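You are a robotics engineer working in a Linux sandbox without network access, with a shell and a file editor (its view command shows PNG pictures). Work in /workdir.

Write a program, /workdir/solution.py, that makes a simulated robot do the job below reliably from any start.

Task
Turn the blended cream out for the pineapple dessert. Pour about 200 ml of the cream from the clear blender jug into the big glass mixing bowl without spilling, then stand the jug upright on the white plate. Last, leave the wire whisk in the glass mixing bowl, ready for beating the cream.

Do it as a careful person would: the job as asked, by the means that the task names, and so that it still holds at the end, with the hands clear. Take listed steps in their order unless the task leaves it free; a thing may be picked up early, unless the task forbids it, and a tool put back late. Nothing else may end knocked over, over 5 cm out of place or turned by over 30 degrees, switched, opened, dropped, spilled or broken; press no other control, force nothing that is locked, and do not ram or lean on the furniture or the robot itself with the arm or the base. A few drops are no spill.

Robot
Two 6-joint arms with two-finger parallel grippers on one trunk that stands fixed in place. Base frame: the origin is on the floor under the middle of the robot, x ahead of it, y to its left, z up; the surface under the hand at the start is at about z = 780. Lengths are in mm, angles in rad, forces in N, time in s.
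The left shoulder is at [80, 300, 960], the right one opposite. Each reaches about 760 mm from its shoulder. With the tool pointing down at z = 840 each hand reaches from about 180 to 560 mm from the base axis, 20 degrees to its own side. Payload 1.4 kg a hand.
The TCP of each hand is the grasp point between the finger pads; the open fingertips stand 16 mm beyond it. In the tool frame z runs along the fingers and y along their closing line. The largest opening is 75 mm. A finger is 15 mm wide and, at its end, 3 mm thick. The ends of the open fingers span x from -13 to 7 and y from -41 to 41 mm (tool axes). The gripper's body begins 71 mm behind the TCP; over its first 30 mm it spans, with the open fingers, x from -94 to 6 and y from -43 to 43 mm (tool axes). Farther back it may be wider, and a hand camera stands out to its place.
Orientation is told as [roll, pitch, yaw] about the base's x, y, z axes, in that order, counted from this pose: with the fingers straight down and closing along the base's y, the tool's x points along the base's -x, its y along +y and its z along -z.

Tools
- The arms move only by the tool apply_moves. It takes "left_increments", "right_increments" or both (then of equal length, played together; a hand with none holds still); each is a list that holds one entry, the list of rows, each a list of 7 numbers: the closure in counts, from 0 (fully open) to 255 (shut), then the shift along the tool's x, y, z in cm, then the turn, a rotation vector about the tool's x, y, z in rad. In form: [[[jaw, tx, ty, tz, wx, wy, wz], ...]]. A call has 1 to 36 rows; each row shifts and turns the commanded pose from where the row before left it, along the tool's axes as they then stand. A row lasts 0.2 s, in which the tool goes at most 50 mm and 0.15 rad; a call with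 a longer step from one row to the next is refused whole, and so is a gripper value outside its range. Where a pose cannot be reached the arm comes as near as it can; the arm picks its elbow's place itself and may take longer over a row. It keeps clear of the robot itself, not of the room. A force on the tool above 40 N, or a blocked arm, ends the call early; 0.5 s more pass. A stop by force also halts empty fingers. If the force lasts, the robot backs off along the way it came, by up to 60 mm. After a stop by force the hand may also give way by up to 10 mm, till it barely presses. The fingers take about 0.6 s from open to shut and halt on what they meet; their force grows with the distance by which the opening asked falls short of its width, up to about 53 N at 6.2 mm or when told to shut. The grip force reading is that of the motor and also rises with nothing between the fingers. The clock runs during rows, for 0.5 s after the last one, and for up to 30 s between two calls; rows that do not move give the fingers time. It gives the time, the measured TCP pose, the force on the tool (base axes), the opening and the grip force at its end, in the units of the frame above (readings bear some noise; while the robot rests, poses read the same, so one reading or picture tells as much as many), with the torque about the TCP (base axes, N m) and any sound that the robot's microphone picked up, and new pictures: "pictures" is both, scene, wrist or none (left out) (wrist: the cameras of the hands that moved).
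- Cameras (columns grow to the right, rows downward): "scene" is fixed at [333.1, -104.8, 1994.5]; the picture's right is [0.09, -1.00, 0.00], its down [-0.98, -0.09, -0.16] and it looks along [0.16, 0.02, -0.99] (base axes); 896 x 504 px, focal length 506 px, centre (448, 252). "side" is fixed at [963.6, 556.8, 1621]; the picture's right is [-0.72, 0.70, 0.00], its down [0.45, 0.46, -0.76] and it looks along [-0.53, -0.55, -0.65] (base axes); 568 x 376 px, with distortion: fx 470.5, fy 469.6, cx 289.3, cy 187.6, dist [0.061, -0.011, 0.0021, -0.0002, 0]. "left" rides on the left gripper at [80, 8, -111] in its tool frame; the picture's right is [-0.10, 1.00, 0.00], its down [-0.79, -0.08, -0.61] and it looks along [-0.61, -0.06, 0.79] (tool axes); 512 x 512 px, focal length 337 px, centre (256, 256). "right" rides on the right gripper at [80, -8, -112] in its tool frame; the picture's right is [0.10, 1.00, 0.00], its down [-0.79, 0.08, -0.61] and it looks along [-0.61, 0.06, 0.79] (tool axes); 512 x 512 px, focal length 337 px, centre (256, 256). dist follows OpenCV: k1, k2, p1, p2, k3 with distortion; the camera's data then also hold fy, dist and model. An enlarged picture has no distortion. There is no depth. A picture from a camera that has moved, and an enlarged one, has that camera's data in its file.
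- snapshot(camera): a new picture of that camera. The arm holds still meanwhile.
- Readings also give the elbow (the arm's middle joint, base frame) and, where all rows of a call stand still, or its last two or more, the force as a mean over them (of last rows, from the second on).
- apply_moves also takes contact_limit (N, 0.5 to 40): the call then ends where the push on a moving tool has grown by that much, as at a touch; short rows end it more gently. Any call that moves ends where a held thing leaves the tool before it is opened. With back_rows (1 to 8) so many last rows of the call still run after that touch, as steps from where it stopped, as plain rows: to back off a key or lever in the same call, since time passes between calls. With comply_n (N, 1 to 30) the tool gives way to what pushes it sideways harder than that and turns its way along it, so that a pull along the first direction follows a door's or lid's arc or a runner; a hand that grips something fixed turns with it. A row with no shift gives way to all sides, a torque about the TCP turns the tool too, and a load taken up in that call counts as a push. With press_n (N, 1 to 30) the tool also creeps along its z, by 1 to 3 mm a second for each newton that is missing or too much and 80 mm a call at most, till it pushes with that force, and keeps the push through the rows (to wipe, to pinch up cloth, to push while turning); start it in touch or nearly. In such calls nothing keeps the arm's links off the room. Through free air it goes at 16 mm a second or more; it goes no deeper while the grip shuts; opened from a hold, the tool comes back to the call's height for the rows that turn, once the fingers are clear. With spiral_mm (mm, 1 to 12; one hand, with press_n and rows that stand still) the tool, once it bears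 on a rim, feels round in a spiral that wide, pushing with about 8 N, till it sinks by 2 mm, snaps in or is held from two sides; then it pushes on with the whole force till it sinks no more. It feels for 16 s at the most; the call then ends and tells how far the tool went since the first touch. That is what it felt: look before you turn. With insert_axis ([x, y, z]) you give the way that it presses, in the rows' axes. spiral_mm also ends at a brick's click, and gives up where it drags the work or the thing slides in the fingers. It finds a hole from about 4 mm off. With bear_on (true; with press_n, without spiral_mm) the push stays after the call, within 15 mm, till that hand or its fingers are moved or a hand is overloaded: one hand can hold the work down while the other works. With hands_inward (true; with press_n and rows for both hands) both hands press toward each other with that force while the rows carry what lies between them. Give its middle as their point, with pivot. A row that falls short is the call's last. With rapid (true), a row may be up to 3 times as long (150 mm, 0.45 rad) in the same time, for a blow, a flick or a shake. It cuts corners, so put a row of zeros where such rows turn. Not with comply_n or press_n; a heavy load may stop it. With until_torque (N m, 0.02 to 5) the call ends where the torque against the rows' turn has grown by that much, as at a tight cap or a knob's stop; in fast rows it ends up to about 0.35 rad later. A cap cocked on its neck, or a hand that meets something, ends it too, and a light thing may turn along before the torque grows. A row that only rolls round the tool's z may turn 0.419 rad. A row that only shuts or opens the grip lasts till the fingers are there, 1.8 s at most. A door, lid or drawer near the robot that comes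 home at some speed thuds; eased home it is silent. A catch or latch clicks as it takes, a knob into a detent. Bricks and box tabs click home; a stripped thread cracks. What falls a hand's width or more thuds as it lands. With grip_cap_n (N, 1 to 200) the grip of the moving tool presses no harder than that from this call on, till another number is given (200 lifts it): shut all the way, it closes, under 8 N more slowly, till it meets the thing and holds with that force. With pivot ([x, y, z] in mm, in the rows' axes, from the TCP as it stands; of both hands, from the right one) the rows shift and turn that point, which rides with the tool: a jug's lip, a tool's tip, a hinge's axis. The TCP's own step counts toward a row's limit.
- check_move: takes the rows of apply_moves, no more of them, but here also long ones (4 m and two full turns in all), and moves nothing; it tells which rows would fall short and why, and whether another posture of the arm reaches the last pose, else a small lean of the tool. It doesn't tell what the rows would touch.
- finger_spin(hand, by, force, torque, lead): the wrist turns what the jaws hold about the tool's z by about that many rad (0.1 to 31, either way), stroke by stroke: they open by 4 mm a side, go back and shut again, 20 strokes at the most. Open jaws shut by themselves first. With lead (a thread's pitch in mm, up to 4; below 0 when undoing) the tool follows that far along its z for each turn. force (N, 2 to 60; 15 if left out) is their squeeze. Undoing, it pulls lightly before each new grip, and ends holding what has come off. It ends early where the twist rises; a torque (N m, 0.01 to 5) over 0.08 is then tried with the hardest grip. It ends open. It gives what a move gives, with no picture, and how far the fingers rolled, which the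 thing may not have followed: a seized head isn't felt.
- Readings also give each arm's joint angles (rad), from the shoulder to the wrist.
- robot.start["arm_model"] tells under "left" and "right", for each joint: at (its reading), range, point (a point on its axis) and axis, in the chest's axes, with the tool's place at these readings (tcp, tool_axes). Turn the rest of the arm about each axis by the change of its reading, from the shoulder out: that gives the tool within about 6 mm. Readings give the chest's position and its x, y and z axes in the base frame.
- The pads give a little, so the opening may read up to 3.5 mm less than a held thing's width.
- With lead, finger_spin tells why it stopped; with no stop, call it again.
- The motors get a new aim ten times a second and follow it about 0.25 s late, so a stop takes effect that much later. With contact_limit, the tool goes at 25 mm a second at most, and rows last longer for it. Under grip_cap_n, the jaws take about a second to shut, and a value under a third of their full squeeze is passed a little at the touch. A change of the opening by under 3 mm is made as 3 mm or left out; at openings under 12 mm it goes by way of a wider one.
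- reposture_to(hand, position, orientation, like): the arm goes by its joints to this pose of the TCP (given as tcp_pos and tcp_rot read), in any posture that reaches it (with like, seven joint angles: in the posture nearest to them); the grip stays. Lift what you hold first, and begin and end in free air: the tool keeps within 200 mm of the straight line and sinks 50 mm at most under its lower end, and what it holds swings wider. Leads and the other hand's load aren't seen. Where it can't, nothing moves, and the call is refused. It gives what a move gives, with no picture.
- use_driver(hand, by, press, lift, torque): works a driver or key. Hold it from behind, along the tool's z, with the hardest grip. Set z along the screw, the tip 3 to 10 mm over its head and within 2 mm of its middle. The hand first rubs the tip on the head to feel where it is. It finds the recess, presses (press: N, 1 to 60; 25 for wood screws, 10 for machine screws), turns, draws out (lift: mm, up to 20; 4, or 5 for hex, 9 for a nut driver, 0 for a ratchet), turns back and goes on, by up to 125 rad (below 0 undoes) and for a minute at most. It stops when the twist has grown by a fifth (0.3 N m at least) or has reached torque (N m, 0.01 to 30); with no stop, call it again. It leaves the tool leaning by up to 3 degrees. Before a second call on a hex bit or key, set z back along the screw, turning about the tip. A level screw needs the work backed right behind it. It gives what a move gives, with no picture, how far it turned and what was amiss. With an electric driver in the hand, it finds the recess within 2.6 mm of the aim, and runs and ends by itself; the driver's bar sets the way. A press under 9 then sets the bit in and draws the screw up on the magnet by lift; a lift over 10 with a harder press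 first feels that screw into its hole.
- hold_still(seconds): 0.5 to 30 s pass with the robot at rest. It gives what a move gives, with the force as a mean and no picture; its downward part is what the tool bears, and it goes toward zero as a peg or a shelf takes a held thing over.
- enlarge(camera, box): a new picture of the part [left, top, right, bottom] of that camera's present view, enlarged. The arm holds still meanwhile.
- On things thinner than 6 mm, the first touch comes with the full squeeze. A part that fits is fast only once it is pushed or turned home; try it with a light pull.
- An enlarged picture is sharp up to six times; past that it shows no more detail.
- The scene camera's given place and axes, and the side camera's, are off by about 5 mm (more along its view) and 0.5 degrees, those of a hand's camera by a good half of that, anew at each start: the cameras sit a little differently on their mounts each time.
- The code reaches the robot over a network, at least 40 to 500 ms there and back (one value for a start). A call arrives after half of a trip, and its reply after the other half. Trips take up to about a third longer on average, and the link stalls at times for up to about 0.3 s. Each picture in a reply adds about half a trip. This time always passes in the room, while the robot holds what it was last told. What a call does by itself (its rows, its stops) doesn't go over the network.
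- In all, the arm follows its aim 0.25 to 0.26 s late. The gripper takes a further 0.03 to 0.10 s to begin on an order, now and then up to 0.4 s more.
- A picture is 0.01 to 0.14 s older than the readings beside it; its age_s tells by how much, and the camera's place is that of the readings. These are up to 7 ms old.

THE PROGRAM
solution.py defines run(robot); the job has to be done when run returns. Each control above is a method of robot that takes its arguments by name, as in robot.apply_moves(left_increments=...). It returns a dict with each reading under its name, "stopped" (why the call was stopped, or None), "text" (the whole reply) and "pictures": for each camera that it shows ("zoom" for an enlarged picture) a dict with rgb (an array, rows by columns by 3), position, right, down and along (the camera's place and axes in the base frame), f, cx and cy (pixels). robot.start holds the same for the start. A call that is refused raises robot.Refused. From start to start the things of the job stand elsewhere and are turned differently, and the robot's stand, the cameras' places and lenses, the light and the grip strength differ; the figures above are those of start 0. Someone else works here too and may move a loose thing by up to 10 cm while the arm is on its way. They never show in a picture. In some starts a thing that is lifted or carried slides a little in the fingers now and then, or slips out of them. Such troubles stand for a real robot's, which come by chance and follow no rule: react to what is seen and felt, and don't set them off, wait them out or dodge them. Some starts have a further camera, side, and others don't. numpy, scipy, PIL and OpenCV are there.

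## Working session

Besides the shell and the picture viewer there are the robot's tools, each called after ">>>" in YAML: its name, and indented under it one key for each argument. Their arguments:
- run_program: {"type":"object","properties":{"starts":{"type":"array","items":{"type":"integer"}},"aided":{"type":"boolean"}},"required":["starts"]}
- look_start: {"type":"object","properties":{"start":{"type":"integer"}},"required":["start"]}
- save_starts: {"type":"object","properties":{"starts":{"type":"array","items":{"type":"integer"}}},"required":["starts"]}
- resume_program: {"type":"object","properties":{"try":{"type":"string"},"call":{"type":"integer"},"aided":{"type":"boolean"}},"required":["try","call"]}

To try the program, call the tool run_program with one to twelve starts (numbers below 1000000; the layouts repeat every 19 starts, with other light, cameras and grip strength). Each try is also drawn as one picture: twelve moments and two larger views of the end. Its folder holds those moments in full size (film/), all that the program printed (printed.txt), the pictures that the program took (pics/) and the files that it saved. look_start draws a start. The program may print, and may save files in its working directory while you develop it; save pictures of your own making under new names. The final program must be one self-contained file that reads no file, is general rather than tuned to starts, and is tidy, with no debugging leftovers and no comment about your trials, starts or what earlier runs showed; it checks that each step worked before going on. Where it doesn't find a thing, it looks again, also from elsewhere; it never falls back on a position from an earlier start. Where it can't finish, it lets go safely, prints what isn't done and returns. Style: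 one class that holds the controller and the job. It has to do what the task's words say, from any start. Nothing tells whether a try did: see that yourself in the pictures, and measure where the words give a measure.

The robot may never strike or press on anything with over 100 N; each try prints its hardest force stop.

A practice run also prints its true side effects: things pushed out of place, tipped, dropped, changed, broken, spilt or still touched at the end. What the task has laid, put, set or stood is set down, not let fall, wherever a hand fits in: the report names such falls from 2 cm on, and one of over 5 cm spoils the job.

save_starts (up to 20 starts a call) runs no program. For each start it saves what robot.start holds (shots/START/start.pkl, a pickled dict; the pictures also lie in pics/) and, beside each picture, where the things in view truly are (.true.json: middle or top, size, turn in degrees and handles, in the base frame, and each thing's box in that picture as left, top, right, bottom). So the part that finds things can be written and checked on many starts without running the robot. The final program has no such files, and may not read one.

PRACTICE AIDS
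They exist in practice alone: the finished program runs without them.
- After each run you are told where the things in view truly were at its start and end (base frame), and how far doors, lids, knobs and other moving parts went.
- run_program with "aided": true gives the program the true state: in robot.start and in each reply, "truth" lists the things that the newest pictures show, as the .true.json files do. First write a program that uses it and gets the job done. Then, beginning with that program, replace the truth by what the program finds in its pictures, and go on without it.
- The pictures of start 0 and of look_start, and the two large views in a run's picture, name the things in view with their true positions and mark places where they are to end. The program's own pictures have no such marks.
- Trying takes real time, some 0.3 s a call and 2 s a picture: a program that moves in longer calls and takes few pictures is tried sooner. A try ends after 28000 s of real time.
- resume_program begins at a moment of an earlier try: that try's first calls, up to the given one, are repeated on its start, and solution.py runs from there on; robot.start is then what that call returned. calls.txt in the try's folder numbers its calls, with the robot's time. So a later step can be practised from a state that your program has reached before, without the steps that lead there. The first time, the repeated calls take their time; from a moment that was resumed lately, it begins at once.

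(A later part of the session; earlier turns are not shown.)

```bash
cd /workdir/dev; sed -n 1,520p job.py
```

```text
class CreamJob:
    def __init__(self, robot):
        self.robot = robot
        self.reading = robot.start
        self.cameras = robot.start["pictures"]
        self.shifts = {key: np.zeros(3) for key in product(THINGS, self.cameras)}  # make the fixed cameras agree
        self.rng = np.random.default_rng(0)
        self.arms = {}
        for name, side in SIDES.items():
            arm = SimpleNamespace(name=name, side=side, jaw=OPEN, load=0.0, centre=np.zeros(3),
                                  dazzled=self.cameras[name]["rgb"].mean() > 195)  # its camera is overexposed
            arm.command = self.pose(arm)
            self.arms[name] = arm
            self.resync(arm)
        self.seen = {}  # origin and axes of each thing, as the fixed cameras have them
        self.hold = None  # how the jug sits in a hand
        self.scores = {}  # how well each thing matched when it was last found
        self.tried = []  # grips that have been tried on the whisk
        self.volume = 270.0  # cream in the jug
        self.fill = None  # cream that was in it at first
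        self.keep = None  # cream that is to stay in it
        self.tilt = None  # how far the jug is to be tipped for the next portion
        self.slack = 0.0  # by how much the safety margins of the plans are cut
        self.back = 700.0  # beyond this x the table is taken to be crowded

    # ------------------------------------------------------------ moving an arm

    def pose(self, arm):
        turned = Rotation.from_euler("xyz", self.reading[arm.name + "_tcp_rot"]).as_matrix()
        return np.array(self.reading[arm.name + "_tcp_pos"]), turned @ POINTING_DOWN

    def joints(self, arm):
        return inverse(arm.side, *self.pose(arm))[0]

    def gap(self, arm):
        return self.reading[arm.name + "_finger_gap"]

    def resync(self, arm, beyond=0.0):
        """Work out from where the arm stands, with its load, what it is commanded to, if it is so far off that."""
        if np.linalg.norm(self.pose(arm)[0] - arm.command[0]) >= beyond:
            arm.aim, arm.trim = self.joints(arm), np.zeros(6)
            arm.command = forward(arm.side, counter_sag(arm.side, arm.aim, arm.load, arm.centre))[:2]

    def play(self, arm, path, load=None, jaw=None):
        """Run through joint angles, one row each, bearing the given weights. False if stopped."""
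        arm.jaw = arm.jaw if jaw is None else jaw
        path = np.array(path)
        load = np.broadcast_to(arm.load if load is None else load, len(path))
        commands = np.clip(counter_sag(arm.side, path, load, arm.centre) + arm.trim, LOWER + 0.015, UPPER - 0.015)
        targets, turns = forward(arm.side, commands)[:2]
        sags = np.linalg.norm(targets - forward(arm.side, path)[0], axis=1)
        p, R = arm.command
        steps = []
        for target, axes, sag, weight in zip(targets, turns, sags, load):
            swing = turn_vector(R.T @ axes)
            n = int(max(np.linalg.norm(target - p) / 48, np.linalg.norm(swing) / 0.145)) + 1
            shift = (target - p) / n
            for _ in range(n):
                row = [arm.jaw, *(R.T @ shift / 10).tolist(), *(swing / n).tolist()]
                p, R = p + shift, R @ turn(swing / n)
                steps.append((row, (p, R), sag, weight))
        arm.aim = path[-1]
        while steps:
            n = len(steps)
            if n > 36:
                n = min(range(36, 3, -1), key=lambda k: max(steps[k - 1][2], MAX_SAG - 15))
            rows = [[step[0] for step in steps[:n]]]
            self.reading = self.robot.apply_moves(**{arm.name + "_increments": rows}, pictures="none")
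            short = re.search(r"out of reach\D*(\d+)", self.reading["text"])
            if short:
                n = min(max(int(short[1]), 1), n)  # a row that falls short ends its call; the rest is sent anew
            arm.command, arm.load, steps = steps[n - 1][1], steps[n - 1][3], steps[n:]
            if self.reading["stopped"] or np.linalg.norm(self.pose(arm)[0] - arm.command[0]) > 2 * MAX_SAG:
                self.resync(arm)
                return False
        return True

    def straight(self, arm, p, R=None, step=20.0, jaw=None):
        p0, R0 = forward(arm.side, arm.aim)[:2]
        swing = turn_vector(R0.T @ (R0 if R is None else R))
        t = ease(int(1.5 * max(np.linalg.norm(p - p0) / step, np.linalg.norm(swing) / 0.1)) + 2)[:, None]
        return self.play(arm, inverse(arm.side, p0 + (p - p0) * t, R0 @ turn(swing * t))[0], jaw=jaw)

    def set_jaw(self, arm, jaw):
        return self.play(arm, [arm.aim] * 8, jaw=jaw)

    def trim(self, arm):
        """Make up for the part of the way that the joints' friction has held back."""
        arm.trim = np.clip(arm.trim + 0.7 * (arm.aim - self.joints(arm)), -0.05, 0.05)

    def posts(self, *but):
        """The crowded back of the table and the things of the job, as upright cylinders (x, y, radius, top)."""
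        rows = [(self.back + 1e4, 0, 1e4, TABLE + 95), (self.back + 65 + 1e4, 0, 1e4, TABLE + 155)]
        shapes = {"bowl": [(0, BOWL_RADIUS, BOWL_HEIGHT)], "plate": [(0, 100, 20)],
                  "jug": [(4, 80, 221), (-105, 18, 212)],
                  "whisk": [(x, r + 4, WHISK_HEIGHT + r - WHISK_SLOPE * x) for x, _, _, r in WHISK_BALLS]}
        for name, (origin, R) in self.seen.items():
            if name not in but:
                rows += [(*(origin + x * R[:, 0])[:2], r, TABLE + top) for x, r, top in shapes[name]]
        return np.array(rows, float)

    def travel(self, arm, goal, jaw=None, carried=np.zeros((0, 4))):
        """Swing to the joint angles goal, over the top of whatever is in the way."""
        def raised(q):
            return np.r_[q[0], RAISED[1:4], q[4:]]

        def drawn_in(q):
            return np.r_[q[0], RAISED[1:]]

        start, posts, ways = arm.aim, self.posts(), []
        for stops in ([], [raised((start + goal) / 2)], map(raised, (start, goal)), map(drawn_in, (start, goal))):
            corners = [start, *stops, goal]
            path = np.vstack([glide(a, b, int(np.abs(b - a).max() / 0.08) + 2) for a, b in zip(corners, corners[1:])])
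            room = clearance(arm.side, path, posts, carried)
            ways.append((min(room.min() - min(room[0], room[-1], 55) + 5, 0), path))
        arm.trim = np.zeros(6)
        if not self.play(arm, max(ways, key=lambda way: way[0])[1], jaw=jaw):
            raise RuntimeError(f"the {arm.name} arm was stopped on its way")

    def park(self, arm):
        self.travel(arm, PARKED, AJAR)
        self.resync(arm, 12)

    # ------------------------------------------------------------ looking

    def picture(self, camera, name, origin, R, size=None):
        """A new picture with its line maps for a thing in about this pose; with a size, enlarged to that much."""
        near = origin + R @ THINGS[name].middle
        if size is None:
            picture = self.robot.snapshot(camera=camera)["pictures"][camera]
        else:
            whole = (self.robot.snapshot(camera=camera)["pictures"] if camera in SIDES else self.cameras)[camera]
            u, v, scale = project(whole, near)
            rows, columns = whole["rgb"].shape[:2]
            half = min(size * scale, rows / 2 - 1)
            u, v = np.clip(u, half, columns - half), np.clip(v, half, rows - half)
            box = [int(edge) for edge in (u - half, v - half, u + half, v + half)]
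            picture = self.robot.enlarge(camera=camera, box=box)["pictures"]["zoom"]
        picture = {**picture, "camera": camera, "position": picture["position"] + self.shifts[name, camera],
                   "maps": line_maps(picture, near, THINGS[name].outline)}
        if name == "plate":  # from above, the jug's rim looks much like it
            pose = (self.hold.origin, self.hold.R) if self.hold and self.hold.nominal.thing == "jug" else None
            blank(picture, place(circle(72, 212), *(pose or self.seen["jug"])), 20)
        return picture

    def views(self, name, origins, axes, **joints):
        """The share of a thing that each fixed camera sees past the arms, as they stand or with the joints given."""
        outline, views = THINGS[name].outline, {}
        points, weights = place(outline, origins, axes), np.abs(outline[:, 9])
        for camera in sorted(self.cameras.keys() - SIDES):
            left, right = (in_sight(self.cameras[camera], points, *arm_balls(arm.side, joints.get(arm.name, arm.aim)))
                           for arm in self.arms.values())
            views[camera] = (left & right) @ weights / weights.sum()
        return views

    def fixed_cameras(self, name, origin, R):
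        """The fixed cameras, best first: a steep view tells a thing's place, a shallow one the held jug's tilt."""
        views = self.views(name, origin, R)
        favour = -0.4 if self.hold and name == "jug" else 0.4
        return sorted(views, key=lambda camera: favour * self.cameras[camera]["along"][2] - views[camera])

    def look(self, name, origin, R, spread, camera=None, tries=6000, share=1.0, enlarge=True):
        """Fit a thing that is about in this pose, with at least a share of it in view. None if it isn't there."""
        thing = THINGS[name]
        for camera in [camera] if camera else self.fixed_cameras(name, origin, R):
            picture = self.picture(camera, name, origin, R, thing.size if enlarge else None)
            found = fit(picture, thing.outline, origin, R, spread, self.rng, tries)
            if found.score > thing.sure * share:
                return found
        return None

    def glimpse(self, name, origin, R, arm, share=1.0):
        """Fit a thing in the picture of a hand's camera, which may point some degrees off its reading."""
        thing = THINGS[name]
        picture = self.picture(arm.name, name, origin, R)
        rough = fit(picture, thing.outline, origin, R, [20, 20, 15, 0.06, 0.06, 0.09], self.rng, 100000, 14,
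                    picture["position"])
        found = fit(picture, thing.outline, rough.origin, rough.R, [5, 5, 5, 0.03, 0.03, 0.06], self.rng)
        return found if found.score > thing.sure * share else None

    @staticmethod
    def resting(name, origin, yaw):
        if name == "whisk":
            return np.r_[origin[:2], TABLE + WHISK_HEIGHT], heading(yaw, WHISK_SLOPE)
        return np.r_[origin[:2], TABLE], heading(yaw)

    def overlook(self, arm, spot):
        """Aim a hand's camera at a spot on the table, from high up."""
        out = spot[:2] - [60, 300 * arm.side]
        pitch = np.pi / 2 + np.arctan2(390, np.linalg.norm(out) - 110) + 0.27
        bend = min(pitch - 1.1, 1.45)
        self.travel(arm, np.array([np.arctan2(out[1], out[0]), pitch - 1.45 - bend, 1.45, bend, 0, 0]), OPEN)

    def look_again(self, name, rough, share=1.0):
        """Make sure of a rough find in an enlarged picture of a fixed camera."""
        thing = THINGS[name]
        spread = [30, 30, thing.rise, 0.008, 0.008, min(thing.spin, 0.15)]
        return self.look(name, *self.resting(name, rough.origin, yaw_of(rough.R)), spread, tries=12000, share=share)

    def scan(self, name, camera, centre, half_x, half_y):
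        """The best match of a thing, turned any way, on a part of the table."""
        thing = THINGS[name]
        centre, R = self.resting(name, centre, 0.0)
        picture = self.picture(camera, name, centre, R, None if camera in SIDES else half_y + thing.size - 80)
        doubt = [10, 0.05, 0.05] if camera in SIDES else [5, 0.008, 0.008]
        return fit(picture, thing.outline, centre, R, [half_x, half_y, *doubt, thing.spin], self.rng, 60000, 8)

    def search(self, name):
        """Hunt for a thing all over its part of the table, with one camera after another."""
        thing = THINGS[name]
        x, y, half_x, half_y = thing.region
        near, far = ("left", "right") if y > 100 else ("right", "left")
        views = [("scene", 0), (near, 0)] if name in ("jug", "plate") else [(near, 0), ("scene", 0)]
        for camera, aside in views + [("side", 0), (near, 130), (near, -130), (far, 0)]:
            arm = self.arms.get(camera)
            if camera not in self.cameras or arm and arm.jaw == SHUT:
                continue
            if arm:
                self.overlook(arm, np.array([x - 20, y + aside]))
            rough = self.scan(name, camera, np.array([x, y]), half_x, half_y)
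            if arm:
                self.park(arm)
            plain = rough.score > 1.4 * thing.sure
            found = self.look_again(name, rough, 0.7 if plain else 1.0) if rough.score > 0.8 * thing.sure else None
            if found:
                return found
            if plain and arm and name == "whisk":
                return rough  # the fixed cameras may not have it in view
        return None

    def note(self, name, found):
        self.seen[name], self.scores[name] = self.resting(name, found.origin, yaw_of(found.R)), found.score

    def find(self, name):
        """Look for a thing where it last stood, else near there, else anywhere. A hand at work may half hide it."""
        thing, finds = THINGS[name], []

        def matches_like_before(share):
            return best_of(finds) and best_of(finds).score > share * self.scores[name]

        if name in self.seen:
            share = 0.55 if self.hold else np.clip(0.7 * self.scores[name] / thing.sure, 0.55, 1)
            finds.append(self.look(name, *self.seen[name], [12, 12, thing.rise, 0.008, 0.008, 0.05], share=share))
            if not matches_like_before(0.8):
                camera = self.fixed_cameras(name, *self.seen[name])[0]
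                finds.append(self.look_again(name, self.scan(name, camera, self.seen[name][0], 120, 120)))
        if not matches_like_before(0.3 if self.hold else 0.55):
            finds.append(self.search(name))
        if not any(finds):
            raise RuntimeError(f"the {name} is nowhere to be seen")
        return best_of(finds)

    def locate(self, name):
        found = self.find(name)
        self.note(name, found)
        return found

    def confirm(self, name):
        """Make sure that a thing still stands where the present move expects it."""
        found = self.find(name)
        if np.linalg.norm((found.origin - self.seen[name][0])[:2]) > (12 if name == "plate" else 25):
            self.note(name, found)
            raise RuntimeError(f"the {name} has been moved")

    def view_jug(self):
        """Fits of the standing jug by every camera; together they settle where its handle points."""
        outline, jugs = THINGS["jug"].outline, [self.locate("jug")]
        jugs += [self.look("jug", *self.seen["jug"], [6, 6, 6, 0.008, 0.008, 0.05], camera, share=0.6)
                 for camera in self.cameras if camera not in (*SIDES, jugs[0].picture["camera"])]
        for arm in self.arms.values():
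            self.overlook(arm, self.seen["jug"][0])
            rough = self.glimpse("jug", *self.seen["jug"], arm, 0.6)
            if rough:
                jugs.append(self.look("jug", rough.origin, rough.R, [4, 4, 4, 0.02, 0.02, 0.02], arm.name, share=0.6))
            self.park(arm)
        jugs = list(filter(None, jugs))
        turns = heading(np.radians(np.arange(360.0)))
        total = sum(maximum_filter1d(match(jug.picture, jug.picture["maps"][1], outline, jug.origin, jug.R @ turns),
                                     11, mode="wrap") for jug in jugs)
        best = turns[uniform_filter1d(total, 7, mode="wrap").argmax()]
        jugs = [fit(jug.picture, outline, jug.origin, jug.R @ best, [4, 4, 4, 0.008, 0.008, 0.08], self.rng)
                for jug in jugs]
        self.note("jug", jugs[0])
        return jugs

    @staticmethod
    def measure_cream(jugs, up=None):
        """Volume of the cream at rest, from its shore line in fitted pictures of the jug, and how well that shows."""
        grid, total = np.arange(15.0, 450.0), 0.0
        for jug in jugs:
            vertical = jug.R[2] if up is None else up
            levels = np.arange(-20.0, 90.0, 0.2)
            volumes = np.array([cream_volume(vertical, level) for level in levels])
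            levels, volumes = levels[volumes > 10], volumes[volumes > 10]
            signs = [match(jug.picture, jug.picture["maps"][2], cream_outline(vertical, level),
                           jug.origin[None], jug.R[None])[0] for level in levels]
            total = total + np.interp(grid, volumes, np.convolve(signs, np.hanning(7) / 3, "same"))
        return float(grid[total.argmax()]), total.max()

    def measure_standing(self):
        volume, plainness = self.measure_cream(self.view_jug(), UP)
        if plainness < 0.25 or volume < 0.8 * PORTION:
            raise RuntimeError("no portion of cream shows in the jug")
        return volume

    # ------------------------------------------------------------ planning for the jug

    def no_plan(self, reason):
        """The error for a plan that can't be made. The next one gets slimmer margins, or else starts empty-handed."""
        if self.slack < MAX_SLACK:
            self.slack += MAX_SLACK / 2
        else:
            self.put_back()
        return RuntimeError(reason)

    def weight(self):
        return JUG_WEIGHT + 0.0098 * self.volume

    @staticmethod
    def tool_at(grip, origins, axes, stop=None):
        """TCP and tool axes for a grip on a thing in these poses, or for a stop (before, above) on the way there."""
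        R, p = axes @ grip.axes, origins + axes @ grip.point
        if stop is None:
            return p, R
        entering = heading(-grip.twist) @ R
        return p - DEPTH * R[..., 2] + (DEPTH - stop[0]) * entering[..., 2] + stop[1] * UP, entering

    def hand_at(self, arm, grip, origins, axes, stop=None):
        """Joint angles for that, and their margin."""
        return inverse(arm.side, *self.tool_at(grip, origins, axes, stop))

    def approach_ease(self, arm, grip, origins, axes, posts=None):
        """Positive where a hand can come down and take a thing in these poses; the more the better."""
        posts, worst = self.posts(grip.thing) if posts is None else posts, 1.0
        for stop in (*grip.approach, None):
            q, margin = self.hand_at(arm, grip, origins, axes, stop)
            room = clearance(arm.side, q, posts) - 6 + 130 * self.slack
            worst = np.minimum(worst, np.minimum((margin - 0.12 + self.slack) / 0.2, room / 25))
        return worst

    def bearing(self, arm, grip, origins, axes, load):
        """Joint angles, margin and command for an arm that bears the jug in these poses.

        Where the wrist would run into its stop, hand and jug dip about the lip; the dip is the last result."""
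        lips, centre, dip = origins + axes @ LIP, grip.axes.T @ (JUG_CENTRE - grip.point), 0.0
        for _ in range(8):
            q, margin = self.hand_at(arm, grip, lips - axes @ LIP, axes)
            command = counter_sag(arm.side, q, load, centre)
            step = 0.2 * (LOWER[3] + 0.03 - command[..., 3]).clip(0)
            axes, dip = turn(step[..., None] * forward(arm.side, q)[3][..., 3, :]) @ axes, dip + step
        return q, margin, command, dip

    def bearing_ease(self, arm, grip, origins, axes):
        """Positive where an arm can hold the jug still in the air; the more the better."""
        q, margin, command, dip = self.bearing(arm, grip, origins, axes, self.weight())
        sag = np.linalg.norm(forward(arm.side, command)[0] - forward(arm.side, q)[0], axis=-1)
        return np.min([(margin - 0.14 + self.slack) / 0.2, (MAX_SAG + 40 * self.slack - sag) / 20,
                       (0.1 + self.slack / 2 - dip) / 0.1], 0)

    @staticmethod
    def headroom(arm, grip, origins, axes, posts, aside, above):
        """By how much the jug and the hand on it would have to rise to pass over everything."""
        balls = hand_balls(arm.side)
        balls = np.vstack([JUG_BALLS, np.c_[place(balls, grip.point, grip.axes), balls[:, 3]]])
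        beside, over = gaps(place(balls, origins, axes), balls[:, 3], posts)
        beside[..., :2] += aside
        return np.where(beside < aside, above - over, 0).max((-1, -2)).clip(0)

    def route(self, arm, grip, start, goal, spare=0.0):
        """Poses (x, y, z, yaw, tilt) that take the jug from start to goal clear of everything, with height to spare."""
        goal = np.r_[goal[:3], start[3] + wrap(goal[3] - start[3]), goal[4]]
        change = np.abs(goal - start)
        n = int(np.clip(max(np.linalg.norm(change[:3]) / 14, np.hypot(*change[3:]) / 0.06), 5, 21))
        way = np.vstack([start, glide(start, goal, n)])
        axes = heading(way[:, 3], way[:, 4])
        balls, posts = place(JUG_BALLS, way[:, :3], axes), self.posts("jug")
        posts[:2, 0] = np.maximum(posts[:2, 0], posts[:2, 2] + balls[0, :, 0].max() + 12)  # as far as it reaches now
        droop = DROOP if self.hold and self.hold.loose else 0.0
        cruise = CRUISE + max(droop, spare) - 120 * self.slack
        rise = np.maximum(self.headroom(arm, grip, way[:, :3], axes, posts, 22 + droop / 2, cruise),
                          TABLE + cruise - (balls[..., 2] - JUG_BALLS[:, 3]).min(-1))
        way[:, 2] += uniform_filter1d(maximum_filter1d(rise, 5), 5)

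        def shift(a, b):
            return glide(a, b, int(min(np.ceil(abs(b[2] - a[2]) / 8 - 0.2), 7)) or 1)

        return np.vstack([shift(start, way[0]), way[1:], shift(way[-1], goal)])

    def passable(self, arm, grip, way):
        q, margin = self.bearing(arm, grip, way[:, :3], heading(way[:, 3], way[:, 4]), self.weight())[:2]
        return margin.min() > 0.03 - 0.8 * self.slack and np.abs(np.diff(q, axis=0)).max() < 0.45

    def best_goal(self, arm, grip, start, goals, merit):
        """Of these poses of the jug, the one of most merit to which the arm can carry it from start, if any."""
        for k in np.argsort(-merit)[:min(25, np.sum(merit > 0))]:
            if start is None or self.passable(arm, grip, self.route(arm, grip, start, goals[k])):
                return SimpleNamespace(pose=goals[k], merit=merit[k])
        return None

    def over_bowl(self, yaw, tilt):
        """Pose of the jug with its lip a little short of the bowl's middle, as low as the rim allows."""
        yaw, tilt = np.broadcast_arrays(yaw, tilt)
        height = BOWL_HEIGHT + 20 + 95 / np.tan(np.minimum(tilt, 1.35) + 0.11)
        lip = self.seen["bowl"][0] - 25 * heading(yaw)[..., 0] + height[..., None] * UP
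        return np.concatenate([lip - heading(yaw, tilt) @ LIP, yaw[..., None], tilt[..., None]], -1)

    def pouring_goal(self, arm, grip, start=None):
        yaws, merit = np.radians(np.arange(-180, 180, 5.0)), 1.0
        for tilt in (1.45, 1.25, REST_TILT):
            goals = self.over_bowl(yaws, tilt)
            origins, axes = goals[:, :3], heading(yaws, goals[:, 4])
            blocked = self.headroom(arm, grip, origins, axes, self.posts("jug"), 5.0, 8.0) > 0
            views = self.views("jug", origins, axes, **{arm.name: self.hand_at(arm, grip, origins, axes)[0]})
            shown = (2 * np.max(list(views.values()), 0) - 0.3).clip(0.02)
            merit = np.minimum(merit, np.minimum(self.bearing_ease(arm, grip, origins, axes) - 9 * blocked, shown))
        return self.best_goal(arm, grip, start, goals, merit)

    def plate_goal(self, arm, grip, start=None):
        yaws = np.radians(np.arange(-180, 180, 5.0))
        origins, axes = self.seen["plate"][0] + PLATE_FLOOR * UP + 0 * yaws[:, None], heading(yaws)
        merit = np.minimum(self.approach_ease(arm, grip, origins, axes),
                           self.bearing_ease(arm, grip, origins + HOVER * UP, axes))
        return self.best_goal(arm, grip, start, np.c_[origins + HOVER * UP, yaws, 0 * yaws], merit)

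    def swapping_goal(self, arm, grip, start, takers):
        """A free place on the table where this hand can leave the jug to one of the takers."""
        x, y, yaws = (a.ravel() for a in np.meshgrid(np.arange(500, 700, 25.0), np.arange(-125, 230, 25.0),
                                                     np.radians(np.arange(-180, 180, 10.0))))
        origins, axes = np.c_[x, y, TABLE + 0 * x], heading(yaws)
        merit = self.approach_ease(arm, grip, origins, axes)
        origins, axes, yaws, merit = (a[merit > 0] for a in (origins, axes, yaws, merit))
        room = np.maximum(*gaps(place(JUG_BALLS, origins, axes), JUG_BALLS[:, 3], self.posts("jug"))).min((-1, -2))
        merit = np.min([merit, (room - 22) / 25,
                        np.max([self.approach_ease(*taker, origins, axes) for taker in takers], 0)], 0)
        merit *= np.where(self.bearing_ease(arm, grip, origins + HOVER * UP, axes) > 0, 1.0, 0.5)
        merit /= 1 + np.linalg.norm(origins[:, :2] - start[:2], axis=1) / 1000
        return self.best_goal(arm, grip, start, np.c_[origins + HOVER * UP, yaws, 0 * yaws], merit)

    # ------------------------------------------------------------ handling the jug

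    def sight(self, arm, grip, origin, R, first):
        """The pose of a thing as the camera of the approaching hand has it. None if it isn't there."""
        if grip.thing == "jug":
            share = 0.2 if arm.dazzled else 1.0
            if first:
                found = self.glimpse("near jug", origin, R, arm, share)
            else:
                spread = [6, 6, 6, 0.02, 0.02, 0.02]
                found = self.look("near jug", origin, R, spread, arm.name, 12000, 0.75 * share, enlarge=False)
            return found and (found.origin, found.R)
        if arm.dazzled:
            return origin, R  # steel does not show to it; wide open fingers make up for that
        spread = [28, 28, 2, 0.015, 0.015, 0.08] if first else [4, 4, 2, 0.015, 0.015, 0.02]
        found = self.look("near whisk", origin, R, spread, arm.name, 30000, enlarge=False)
        if not found or np.linalg.norm(found.origin - origin) > 50:
            return None
        return np.r_[found.origin[:2], origin[2]], heading(yaw_of(found.R), WHISK_SLOPE)

    def reach_for(self, arm, grip):
        """Bring the open fingers to a grip on a thing, guided by the hand's camera. False if it has moved."""
        origin, R = self.seen[grip.thing]
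        self.travel(arm, self.hand_at(arm, grip, origin, R, grip.approach[0])[0],
                    OPEN if arm.dazzled and grip.thing == "whisk" else AJAR)
        if grip.thing == "jug":
            if not self.look("jug", origin, R, [4, 4, 4, 0.008, 0.008, 0.02], share=0.6):
                self.park(arm)
                return False
        for k, (stop, step) in enumerate(zip(grip.approach[1:], (35, 18, 12, 10, 10))):
            went = self.straight(arm, *self.tool_at(grip, origin, R, stop), step)
            pose = went and (self.sight(arm, grip, origin, R, k == 0) if k < 2 else (origin, R))
            if not pose:
                self.withdraw(arm, np.array(grip.approach[k::-1]) - stop)
                return False
            origin, R = pose
            if k and stop[0]:
                self.trim(arm)
        return True

    def withdraw(self, arm, stops):
        """Draw the fingers back along their length and up, by these amounts in turn, and park the arm."""
        p, R = forward(arm.side, arm.aim)[:2]
        arm.trim = np.zeros(6)
        for k, (back, up) in enumerate(stops):
            self.straight(arm, p - back * R[:, 2] + up * UP, step=12 + 8 * k)
        self.park(arm)

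    def twist(self, arm, angle, jaw):
        """Turn the hand about the handle that is loose between its fingers, and set the jaw."""
        p, R = forward(arm.side, arm.aim)[:2]
        self.straight(arm, p + DEPTH * (heading(angle) @ R - R)[:, 2], heading(angle) @ R)
        self.set_jaw(arm, jaw)

    def let_go(self, arm, grip):
        self.hold = None
        self.play(arm, [self.joints(arm)] * 2, load=0.0)
        self.set_jaw(arm, NARROW)
        self.resync(arm, 20)
        self.twist(arm, -grip.twist, AJAR)
        self.withdraw(arm, grip.approach[-2::-1])

    def seat(self, arm, grip, tries):
        """Go in farther while the jug is held by the very tips of the fingers."""
        for _ in range(tries):
            if grip.snug < self.gap(arm) < grip.width + 4.5:
                p, R = forward(arm.side, arm.aim)[:2]
                self.set_jaw(arm, NARROW)
                self.straight(arm, p + DEPTH * R[:, 2] - 2 * UP, step=4)
                self.set_jaw(arm, SHUT)

    def take_jug(self, arm, grip):
        if not self.reach_for(arm, grip):
            self.view_jug()
            raise RuntimeError("the jug was not where the hand went for it")
        self.set_jaw(arm, SHUT)
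        self.seat(arm, grip, 3)
        if grip.twist:
            self.set_jaw(arm, NARROW)
            self.twist(arm, grip.twist, SHUT)
```

```bash
cd /workdir/dev; sed -n 521,1021p job.py
```

```text
            self.seat(arm, grip, 1)
        if abs(self.gap(arm) - grip.width) > 4.5 or self.gap(arm) > grip.snug + 0.8:
            self.let_go(arm, grip)
            self.view_jug()
            raise RuntimeError("the fingers have no good hold on the jug")
        arm.aim, arm.trim = self.joints(arm), np.zeros(6)
        self.hold = SimpleNamespace(arm=arm, nominal=grip, standing=True, loose=False, stops=0,
                                    score=self.scores["jug"])
        found = self.look("jug", *self.seen["jug"], [10, 10, 6, 0.01, 0.01, 0.06], share=0.7)
        self.tie(*(self.resting("jug", found.origin, yaw_of(found.R)) if found else self.seen["jug"]))
        self.hold.home = self.hold.pose

    def tie(self, origin, R):
        """Note where the held jug is while the arm aims as it does now."""
        hold = self.hold
        p, axes = forward(hold.arm.side, hold.arm.aim)[:2]
        hold.grip = SimpleNamespace(**{**vars(hold.nominal), "axes": R.T @ axes})
        hold.offset = p - origin - R @ hold.grip.point
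        hold.origin, hold.R = origin, R
        hold.pose = np.r_[origin, yaw_of(R), tilt_of(R)]
        hold.arm.centre = hold.nominal.axes.T @ (JUG_CENTRE - hold.nominal.point)

    def move_jug(self, way, load=None):
        """Take the held jug through the poses of way."""
        hold, arm = self.hold, self.hold.arm
        load = np.r_[arm.load, np.broadcast_to(self.weight() if load is None else load, len(way))]
        way = np.vstack([hold.pose, way])
        path = self.bearing(arm, hold.grip, way[:, :3] + hold.offset, heading(way[:, 3], way[:, 4]), load)[0]
        path += (arm.aim - path[0]) * (1 - np.arange(len(path)) / min(len(path) - 1, 4)).clip(0)[:, None]
        went = self.play(arm, path[1:], load[1:])
        p, R = forward(arm.side, arm.aim)[:2]
        hold.R = R @ hold.grip.axes.T
        hold.origin = p - hold.offset - hold.R @ hold.grip.point
        hold.pose = way[-1] if went else np.r_[hold.origin, yaw_of(hold.R), tilt_of(hold.R)]
        if self.gap(arm) < hold.nominal.width / 2:
            self.let_go(arm, hold.nominal)
            raise RuntimeError("the jug has slipped out of the fingers")
        if not went:
            hold.stops += 1
            raise RuntimeError("the arm with the jug was stopped")

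    def can_hover(self, pose):
        hold = self.hold
        return self.bearing_ease(hold.arm, hold.grip, pose[:3], heading(*pose[3:])) > 0.3 * hold.stops - 0.2

    def carry(self, goal, land=False):
        """Take the held jug to goal; with land, let what is under it take its weight there."""
        hold = self.hold
        lifted, above = (np.r_[hold.pose[:2], hold.pose[2] + rise, hold.pose[3], 0] for rise in (40, 68))
        if hold.pose[2] < TABLE + 25 and not hold.loose and self.can_hover(lifted):
            # On the way down the joints' friction helps to bear the jug, so the arm can halt for a look.
            self.follow(np.vstack([glide(hold.pose, above, 9), glide(above, lifted, 4)]))
            self.see_held()
        for spare in hold.nominal.slide * np.linspace(1, 0, 4):
            way = self.route(hold.arm, hold.grip, hold.pose, goal, spare)
            if self.passable(hold.arm, hold.grip, way):
                break
        self.follow(way, land)

    def follow(self, way, land=False):
        """Move the jug along a way. A standing jug's weight is taken up first; with land, it is given up last."""
        shares = np.ones(len(way))
        if self.hold.standing:
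            way, shares = np.vstack([[self.hold.pose] * 3, way]), np.r_[0.3, 0.6, 0.85, shares]
        if land:
            way, shares = np.vstack([way, [way[-1]] * 6]), np.r_[shares, 1 - ease(5), 0]
        self.hold.standing = False
        self.move_jug(way, shares * self.weight())
        self.hold.standing = land

    def see_swung(self):
        """Look for what is held in all the ways in which its handle can swivel, swing and slide between the fingers."""
        arm, grip, finds = self.hold.arm, self.hold.nominal, []
        name, outline = grip.thing, THINGS[grip.thing].outline
        p, hand = forward(arm.side, arm.aim)[:2]
        middle = p + hand @ grip.axes.T @ (THINGS[name].middle - grip.point)
        swivel, swing, slide = self.rng.uniform([-1.9, -1.0, -20], [1.9, 1.0, 60], (120000, 3)).T
        axes = (turn(np.outer(swing, hand[:, 1]) + self.rng.normal(0, 0.06, (len(swing), 3)))
                @ hand @ grip.axes.T @ turn(np.outer(swivel, grip.along)))
        origins = self.rng.normal(p, 12, (len(swing), 3)) - axes @ grip.point - slide[:, None] * (axes @ grip.along)
        for camera in sorted(self.cameras.keys() - SIDES):
            picture = self.picture(camera, name, (p + middle) / 2 - 30 * UP - THINGS[name].middle, np.eye(3), 270)
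            promise = np.concatenate([match(picture, picture["maps"][0], outline, *poses)
                                      for poses in zip(np.split(origins, 240), np.split(axes, 240))])
            finds += [fit(picture, outline, origins[k], axes[k], [10, 10, 10, 0.1, 0.1, 0.15], self.rng, 1000, 1)
                      for k in np.argsort(-promise)[:12]]
        rough = best_of(finds)
        return self.look(name, rough.origin, rough.R, [8, 8, 8, 0.06, 0.06, 0.1], rough.picture["camera"], share=0.8)

    def see_held(self, tie=True):
        """See where the held jug has really got to, and make sure that it is still firm in the fingers."""
        hold = self.hold
        found = self.look("jug", hold.origin, hold.R, [12, 12, 14, 0.06, 0.06, 0.06], tries=8000, share=0.7)
        if not found or found.score < 0.55 * hold.score:
            found = best_of([found, self.see_swung()])
        if found:
            hold.score = found.score
            hand = forward(hold.arm.side, hold.arm.aim)[1]
            swing = np.linalg.norm(turn_vector(found.R @ hold.nominal.axes @ hand.T))
            if swing > 0.45 or found.origin[2] < hold.origin[2] - 38:
                hold.loose = True
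                raise RuntimeError("the jug has slid or swung round in the fingers")
            if tie:
                self.tie(found.origin, found.R)
        return found

    def tie_hanging(self):
        """Tie the jug as it would be if it were swung upright. Returns how that moves the lowest point of its foot."""
        found = self.see_swung()
        if not found:
            return np.zeros(3)
        p = self.pose(self.hold.arm)[0]
        sideways = np.cross(found.R[:, 2], UP)
        righting = turn(sideways / np.sinc(np.arccos(min(found.R[2, 2], 1.0)) / np.pi))
        edge = found.origin + JUG_BORE * np.cross(found.R[:, 2], sideways) / (np.linalg.norm(sideways) + 1e-6)
        self.tie(p + righting @ (found.origin - p), righting @ found.R)
        return righting @ (edge - p) - (edge - p)

    def right_jug(self):
        """Stand a jug that hangs askew: set it on the edge of its foot, roll it upright and let go."""
        hold = self.hold
        if abs(hold.pose[4]) < 0.2:
            self.tie_hanging()
        goal = self.swapping_goal(hold.arm, hold.grip, hold.pose, list(product(self.arms.values(), HANDLE_GRIPS[:2])))
        spot = np.r_[(goal.pose if goal else hold.home)[:2], TABLE - 3, (goal.pose if goal else hold.home)[3:]]
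        self.carry(spot + [0, 0, HOVER + DROOP, 0, 0])
        shift = np.r_[self.tie_hanging(), 0, 0]
        for _ in range(4):
            spot[3:] = hold.pose[3], 0
            way = np.vstack([glide(hold.pose, spot + shift, 14), glide(spot + shift, spot, 18), [spot] * 3])
            self.move_jug(way, hold.arm.load * np.r_[np.ones(14), 1 - ease(18), np.zeros(3)])
            shift = np.r_[self.tie_hanging(), 0, 0]
            if np.linalg.norm(shift) < 15 and hold.pose[2] - shift[2] < TABLE + 10:
                break
            spot[:2] = (hold.pose - shift)[:2]
        self.seen["jug"] = self.resting("jug", hold.origin, hold.pose[3])
        self.let_go(hold.arm, hold.nominal)

    def set_down(self, goal, onto=None):
        """Stand the jug under the pose goal and let go; where the arm can hover there, line it up first."""
        hold = self.hold
        if self.can_hover(goal):
            self.carry(goal)
            for _ in range(4):
                if not self.see_held():
                    break
                astray = np.linalg.norm(hold.pose[:2] - goal[:2])
                if astray > 50 or hold.R[2, 2] < np.cos(0.25) or abs(wrap(hold.pose[3] - goal[3])) > 0.3:
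                    raise RuntimeError("the jug has shifted in the fingers")
                if astray < 4 and hold.R[2, 2] > np.cos(0.03):
                    break
                goal = np.r_[goal[:3], hold.pose[3], 0]
                self.move_jug(glide(hold.pose, goal, 5))
            if onto:
                self.confirm(onto)
            rest = np.r_[goal[:2], goal[2] - HOVER - 3, hold.pose[3], 0]
            self.follow(glide(hold.pose, rest, 12), land=True)
        else:
            rest = goal - [0, 0, HOVER, 0, 0]
            self.carry(rest, land=True)
        self.see_held(False)
        self.seen["jug"] = np.r_[rest[:2], goal[2] - HOVER], heading(rest[3])
        self.let_go(hold.arm, hold.nominal)

    def choose_grip(self, goal_for, takers):
        """Arm and grip for the standing jug: one that reaches the goal, else one that can pass the jug on."""
        origin, R = self.seen["jug"]
        start = np.r_[origin, yaw_of(R), 0]
        passing = partial(self.swapping_goal, takers=takers)
        for grips, aim in zip((HANDLE_GRIPS, HANDLE_GRIPS, PLAIN_GRIPS, RIM_GRIPS), (goal_for, *[passing] * 3)):
            options = []
            for arm, grip in product(self.arms.values(), grips):
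                handy = self.approach_ease(arm, grip, origin, R)
                goal = handy > 0 and aim(arm, grip, start)
                if goal:
                    strain = max(-self.bearing_ease(arm, grip, origin, R), 0)
                    options.append((grip.liking * min(handy, goal.merit) / (1 + strain), arm, grip))
            if options:
                return max(options, key=lambda option: option[0])[1:]
        raise self.no_plan("no hand can get at the jug")

    def fetch_jug(self, goal_for):
        """Get the jug into a hand that can take it to goal_for(arm, grip, start); returns that pose."""
        if self.hold and self.hold.loose:
            self.right_jug()
        for _ in range(8):
            hold = self.hold
            if not hold:
                for name in ("jug", "bowl", "plate"):
                    self.locate(name)
                with suppress(RuntimeError):
                    self.locate("whisk")
            elif hold.nominal.twist:
                goal = goal_for(hold.arm, hold.grip, hold.pose)
                if goal:
                    return goal.pose
                if hold.standing and self.slack < MAX_SLACK and goal_for(hold.arm, hold.nominal, hold.pose):
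                    raise self.no_plan("the grip has come out a little askew")
            takers = [taker for taker in product(self.arms.values(), HANDLE_GRIPS[:2]) if goal_for(*taker)]
            if not takers:
                raise self.no_plan("no arm can bring the jug to where it is needed")
            if not hold:
                self.take_jug(*self.choose_grip(goal_for, takers))
                continue
            goal = self.swapping_goal(hold.arm, hold.grip, hold.pose, takers)
            if not goal:
                raise self.no_plan("there is no place to pass the jug on")
            self.set_down(goal.pose)
        raise RuntimeError("the jug could not be taken by its handle")

    # ------------------------------------------------------------ pouring

    def tip(self, yaw, tilt, step):
        """Tilt the jug about its lip over the bowl, by about a step a row."""
        hold = self.hold
        goal = self.over_bowl(hold.pose[3] + wrap(yaw - hold.pose[3]), tilt)
        shift = np.linalg.norm(lip_of(goal) - lip_of(hold.pose))
        n = int(1.5 * max(abs(tilt - hold.pose[4]) / step, shift / 8)) + 3
        load = self.weight()
        self.volume = min(self.volume, volume_kept(tilt))
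        self.move_jug(glide(hold.pose, goal, n), np.linspace(load, self.weight(), n))

    def watch_lip(self, yaw, tie):
        """The jug as it is seen over the bowl, and how far its lip is from where it belongs."""
        found = self.see_held(tie)
        if not found:
            self.tip(yaw, REST_TILT, 0.05)
            raise RuntimeError("the jug does not show over the bowl")
        return found, np.linalg.norm(found.origin + found.R @ LIP - lip_of(self.over_bowl(yaw, tilt_of(found.R))))

    def pour_to(self, yaw, tilt):
        """Tip the jug by small steps up to a tilt and let the cream run. Returns the tilt that was reached."""
        hold = self.hold
        resting = hold.pose
        onset = min(tilt_to_keep(self.volume), tilt) - 0.05
        for k in range(4):
            self.tip(yaw, onset - 0.02, 0.035)
            self.watch_lip(yaw, True)
            self.tip(yaw, onset, 0.02)
            found, astray = self.watch_lip(yaw, False)
            if astray < 14:
                break
        try:
            self.confirm("bowl")
        except RuntimeError:
            self.move_jug(glide(hold.pose, resting, 12))
            raise
        for _ in range(15):
            missing = tilt - tilt_of(found.R)
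            if missing < 0.004 or astray > 35:
                break
            self.tip(yaw, hold.pose[4] + np.clip(0.6 * missing, 0.006, 0.04), 0.008)
            found, astray = self.watch_lip(yaw, False)
        if astray < 35:
            self.reading = self.robot.hold_still(seconds=7)
        return tilt_of(found.R)

    def gauge(self, yaw, reached):
        """Tip the jug back and measure what is left; where the cream is out of sight, go by the tilt reached."""
        self.tip(yaw, REST_TILT, 0.05)
        self.reading = self.robot.hold_still(seconds=4)
        volume, plainness = self.measure_cream([self.watch_lip(yaw, True)[0]])
        return volume if plainness > 0.24 else volume_kept(reached)

    def pour_cream(self):
        """Pour in portions, each a little short of what is still wanted, and measure after each."""
        if self.keep is None:
            self.fill = self.volume = self.measure_standing()
            self.keep = max(self.volume - PORTION, 20)
            self.tilt = tilt_to_keep(self.keep) - 0.02
        goal = self.fetch_jug(self.pouring_goal)
        self.carry(goal)
        yaw = goal[3]
        self.watch_lip(yaw, True)
        for _ in range(5):
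            self.confirm("bowl")
            reached = self.pour_to(yaw, self.tilt)
            self.volume = self.gauge(yaw, reached)
            if self.volume < self.keep + 8:
                return
            self.tilt = reached + min(tilt_to_keep(self.keep) - tilt_to_keep(self.volume), 0.05)
        raise RuntimeError("too little cream has come out")

    # ------------------------------------------------------------ the jug on the plate

    def on_plate(self):
        jug, plate = self.locate("jug"), self.locate("plate")
        return np.linalg.norm((jug.origin - plate.origin)[:2]) < 30

    def place_jug(self):
        if self.hold:
            self.locate("plate")
        if self.hold or not self.on_plate():
            self.set_down(self.fetch_jug(self.plate_goal), "plate")
            if not self.on_plate():
                raise RuntimeError("the jug does not stand in the middle of the plate")

    # ------------------------------------------------------------ the whisk

    def bowl_goal(self, arm, grip):
        """Pose of the whisk with its wires on the bowl's floor and its handle on the rim that suits this grip best."""
        yaws, rolls = (a.ravel() for a in np.meshgrid(np.radians(np.arange(-180, 180, 10.0)), np.arange(-0.9, 1, 0.15)))
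        axes = heading(yaws, 0.47) @ turn(np.multiply.outer(rolls, [1.0, 0, 0]))
        origins = self.seen["bowl"][0] + INSET * heading(yaws)[..., 0] + 42 * UP - axes @ WIRES
        around = self.posts("whisk", "bowl")
        rim = np.c_[self.seen["bowl"][0][:2] + circle(112, 0, 36)[1:, :2], np.tile([9, TABLE + BOWL_HEIGHT], (36, 1))]
        merit = np.minimum(self.approach_ease(arm, grip, origins, axes, around),
                           self.approach_ease(arm, grip, origins + 60 * UP, axes, around))
        origins, axes, merit = (a[merit > 0] for a in (origins, axes, merit))
        merit *= self.approach_ease(arm, grip, origins, axes, rim).clip(max=0.4)
        merit /= 1 + np.abs((axes @ grip.axes)[:, 2, 1])
        return (origins[merit.argmax()], axes[merit.argmax()]) if (merit > 0).any() else None

    def table_goal(self, arm, grip):
        """A free place on the table where this grip can leave the whisk for the other hand."""
        x, y, yaws = (a.ravel() for a in np.meshgrid(np.arange(430, 600, 30.0), np.arange(-100, 110, 30.0),
                                                     np.radians(np.arange(-180, 180, 15.0))))
        origins, axes = np.c_[x, y, TABLE + WHISK_HEIGHT + 0 * x], heading(yaws, WHISK_SLOPE)
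        balls = place(WHISK_BALLS, origins, axes)
        room = np.maximum(*gaps(balls, WHISK_BALLS[:, 3], self.posts("whisk"))).min((-1, -2))
        merit = np.min([(room - 15) / 25, (balls[..., 0].min(-1) - 400) / 25,
                        self.approach_ease(arm, grip, origins, axes)], 0)
        origins, axes, merit = (a[merit > 0] for a in (origins, axes, merit))
        other = next(other for other in self.arms.values() if other is not arm)
        handy = [self.approach_ease(other, g, origins, axes) for g in WHISK_GRIPS if self.bowl_goal(other, g)]
        merit = np.minimum(merit, np.max([0 * merit, *handy], 0))
        return (origins[merit.argmax()], axes[merit.argmax()]) if (merit > 0).any() else None

    def plan_whisk(self):
        """Arm, grip and the function that gives its goal: the bowl if it can be reached."""
        options = [(min(self.approach_ease(arm, grip, *self.seen["whisk"]), 0.7) * grip.liking
                    * 0.7 ** sum(grip is used for used in self.tried), arm, grip)
                   for arm in self.arms.values() for grip in WHISK_GRIPS]
        options.sort(key=lambda option: -option[0])
        for goal_for in (self.bowl_goal, self.table_goal):
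            for merit, arm, grip in options:
                if merit > 0 and goal_for(arm, grip):
                    return arm, grip, goal_for
        raise self.no_plan("no hand can get at the whisk")

    def aloft(self, p, R):
        """TCP and tool axes over these, rolled about the held whisk if need be, that take it well over the bowl."""
        rises, rolls = (a.ravel() for a in np.meshgrid(np.arange(40, 190, 10), np.linspace(-0.6, 0.6, 13)))
        places, axes = p + np.outer(rises, UP), R @ turn(np.outer(rolls, self.hold.nominal.axes[0]))
        strain = (0.08 - inverse(self.hold.arm.side, places, axes)[1]).clip(0)
        best = np.argmax(rises - 40 * np.abs(rolls) - 3000 * strain)
        return places[best], axes[best]

    def carry_whisk(self, origin, R):
        """Bring the held whisk to hover over this pose."""
        arm, grip = self.hold.arm, self.hold.nominal
        arm.trim = np.zeros(6)
        p, axes = self.pose(arm)
        if self.hold.standing:
            self.hold.standing = False
            p = p - 35 * axes[:, 2]
            self.straight(arm, p + 40 * UP, step=12)
        if self.gap(arm) > 12:
            self.straight(arm, *self.aloft(p, axes))
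            self.travel(arm, inverse(arm.side, *self.aloft(*self.tool_at(grip, origin, R)))[0],
                        carried=np.c_[(WHISK_BALLS[:, :3] - grip.point) @ grip.axes, WHISK_BALLS[:, 3]])
        if self.gap(arm) <= 12:
            self.let_go(arm, grip)
            raise RuntimeError("the whisk has slipped out of the fingers")

    def check_whisk(self):
        """Make sure that the whisk lies in the fingers as it was taken; if not, note how it does now."""
        grip = self.hold.nominal
        p, hand = self.pose(self.hold.arm)
        R = hand @ grip.axes.T
        origin = p - R @ grip.point
        if self.look("whisk", origin, R, [10, 10, 10, 0.07, 0.07, 0.07], tries=12000, share=1.2):
            return
        found = self.see_swung()
        if found and found.score > 1.6 * THINGS["whisk"].sure:
            if np.linalg.norm(found.origin - origin + (found.R - R) @ WIRES) > 45:
                self.hold.nominal = SimpleNamespace(**{**vars(grip), "point": found.R.T @ (p - found.origin),
                                                       "axes": found.R.T @ hand})
                raise RuntimeError("the whisk has slid or swung round in the fingers")

    def lay_whisk(self, origin, R):
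        """Lower the hovering whisk into this pose and let go."""
        arm = self.hold.arm
        aim, axes = self.tool_at(self.hold.nominal, origin, R)
        self.straight(arm, aim + 55 * UP, axes, step=12)
        self.trim(arm)
        for depth in (8, 20, 32):
            self.straight(arm, aim - depth * UP, step=5)
            if self.pose(arm)[0][2] > aim[2] - depth + 11:
                break
        self.let_go(arm, self.hold.nominal)

    def take_whisk(self):
        self.locate("whisk")
        arm, grip, goal_for = self.plan_whisk()
        self.tried.append(grip)
        if not self.reach_for(arm, grip):
            raise RuntimeError("the whisk has been moved")
        self.set_jaw(arm, SHUT)
        if not 14 < self.gap(arm) < 24:
            self.let_go(arm, grip)
            raise RuntimeError("the fingers have missed the whisk's handle")
        self.hold = SimpleNamespace(arm=arm, nominal=grip, goal_for=goal_for, standing=True, loose=False,
                                    home=self.seen.pop("whisk"))

    def in_bowl(self):
        """Whether the whisk shows with its wires in the bowl, lying any way round."""
        middle, R = self.locate("bowl").origin + 84 * UP, heading(0.0, 0.47)

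        def shows(spread, camera=None):
            found = self.look("whisk", middle, R, spread, camera, 60000, 1.55)
            return bool(found) and np.linalg.norm((found.origin + found.R @ WIRES - middle)[:2]) < 75

        if shows([50, 50, 5, 0.06, 0.06, np.pi]):
            return True
        arm = self.arms["left" if middle[1] > 0 else "right"]
        self.overlook(arm, middle)
        inside = shows([70, 70, 15, 0.08, 0.08, np.pi], arm.name)
        self.park(arm)
        return inside

    def place_whisk(self):
        if not self.hold and "whisk" not in self.seen and self.in_bowl():
            return
        for _ in range(2):
            self.locate("bowl")
            if not self.hold:
                self.take_whisk()
            goal_for = self.hold.goal_for
            goal = goal_for(self.hold.arm, self.hold.nominal)
            if not goal:
                raise self.no_plan("the whisk cannot be brought to the bowl")
            self.carry_whisk(*goal)
            self.check_whisk()
            self.confirm("bowl")
            self.lay_whisk(*goal)
            if goal_for == self.bowl_goal:
                break
        if not self.in_bowl():
            raise RuntimeError("the whisk does not lie in the bowl")

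    # ------------------------------------------------------------ the job

    def align(self, name):
        """Find a thing and shift the fixed cameras so that they agree on where it is."""
        self.shifts.update({(name, camera): self.shifts["jug", camera].copy() for camera in self.cameras})
        self.locate(name)
        origin, R = self.seen[name]
        for camera in self.fixed_cameras(name, origin, R):
            found = self.look(name, origin, R, [14, 14, 12, 0.008, 0.008, 0.03], camera, 20000)
            if found:
                self.shifts[name, camera] += origin - found.origin

    def survey(self):
        """Take the hands out of the view and find the things of the job."""
        for arm in self.arms.values():
            if arm.jaw == OPEN:
                self.straight(arm, arm.command[0] + [-40, 0, 70], step=45, jaw=AJAR)
            self.play(arm, glide(arm.aim, PARKED, 12))
        self.align("jug")
        self.back = max(self.back, self.seen["jug"][0][0] + 50)
        for name in ("bowl", "plate"):
            self.align(name)
        with suppress(RuntimeError):
            self.align("whisk")

    def put_back(self):
        """Return what is in a hand to where it was taken from."""
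        hold = self.hold
        if hold and hold.loose:
            self.right_jug()
        elif hold and hold.standing:
            self.let_go(hold.arm, hold.nominal)
        elif hold and hold.nominal.thing == "jug":
            self.set_down(hold.home + [0, 0, HOVER, 0, 0])
        elif hold:
            self.carry_whisk(*hold.home)
            self.lay_whisk(*hold.home)

    def achieve(self, step):
        """Try a step until it has worked. Returns what went wrong last if it never does."""
        self.slack = 0.0
        for _ in range(9):
            try:
                return step()
            except (RuntimeError, self.robot.Refused) as error:
                trouble = str(error)
        return trouble

    def run(self):
        steps = [(self.survey, "finding the things"), (self.pour_cream, "pouring the cream"),
                 (self.place_jug, "standing the jug on the plate"), (self.place_whisk, "leaving the whisk in the bowl"),
                 (self.place_jug, "checking that the jug still stands on the plate")]
        for k, (step, _) in enumerate(steps):
            trouble = self.achieve(step)
            if trouble:
                self.achieve(self.put_back)
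                print(f"Stopped because {trouble}. Not done: {', '.join(title for _, title in steps[k:])}.")
                return
        print(f"The cream is poured (about {self.fill - self.volume:.0f} ml), the jug stands on the plate "
              "and the whisk lies in the bowl.")
```

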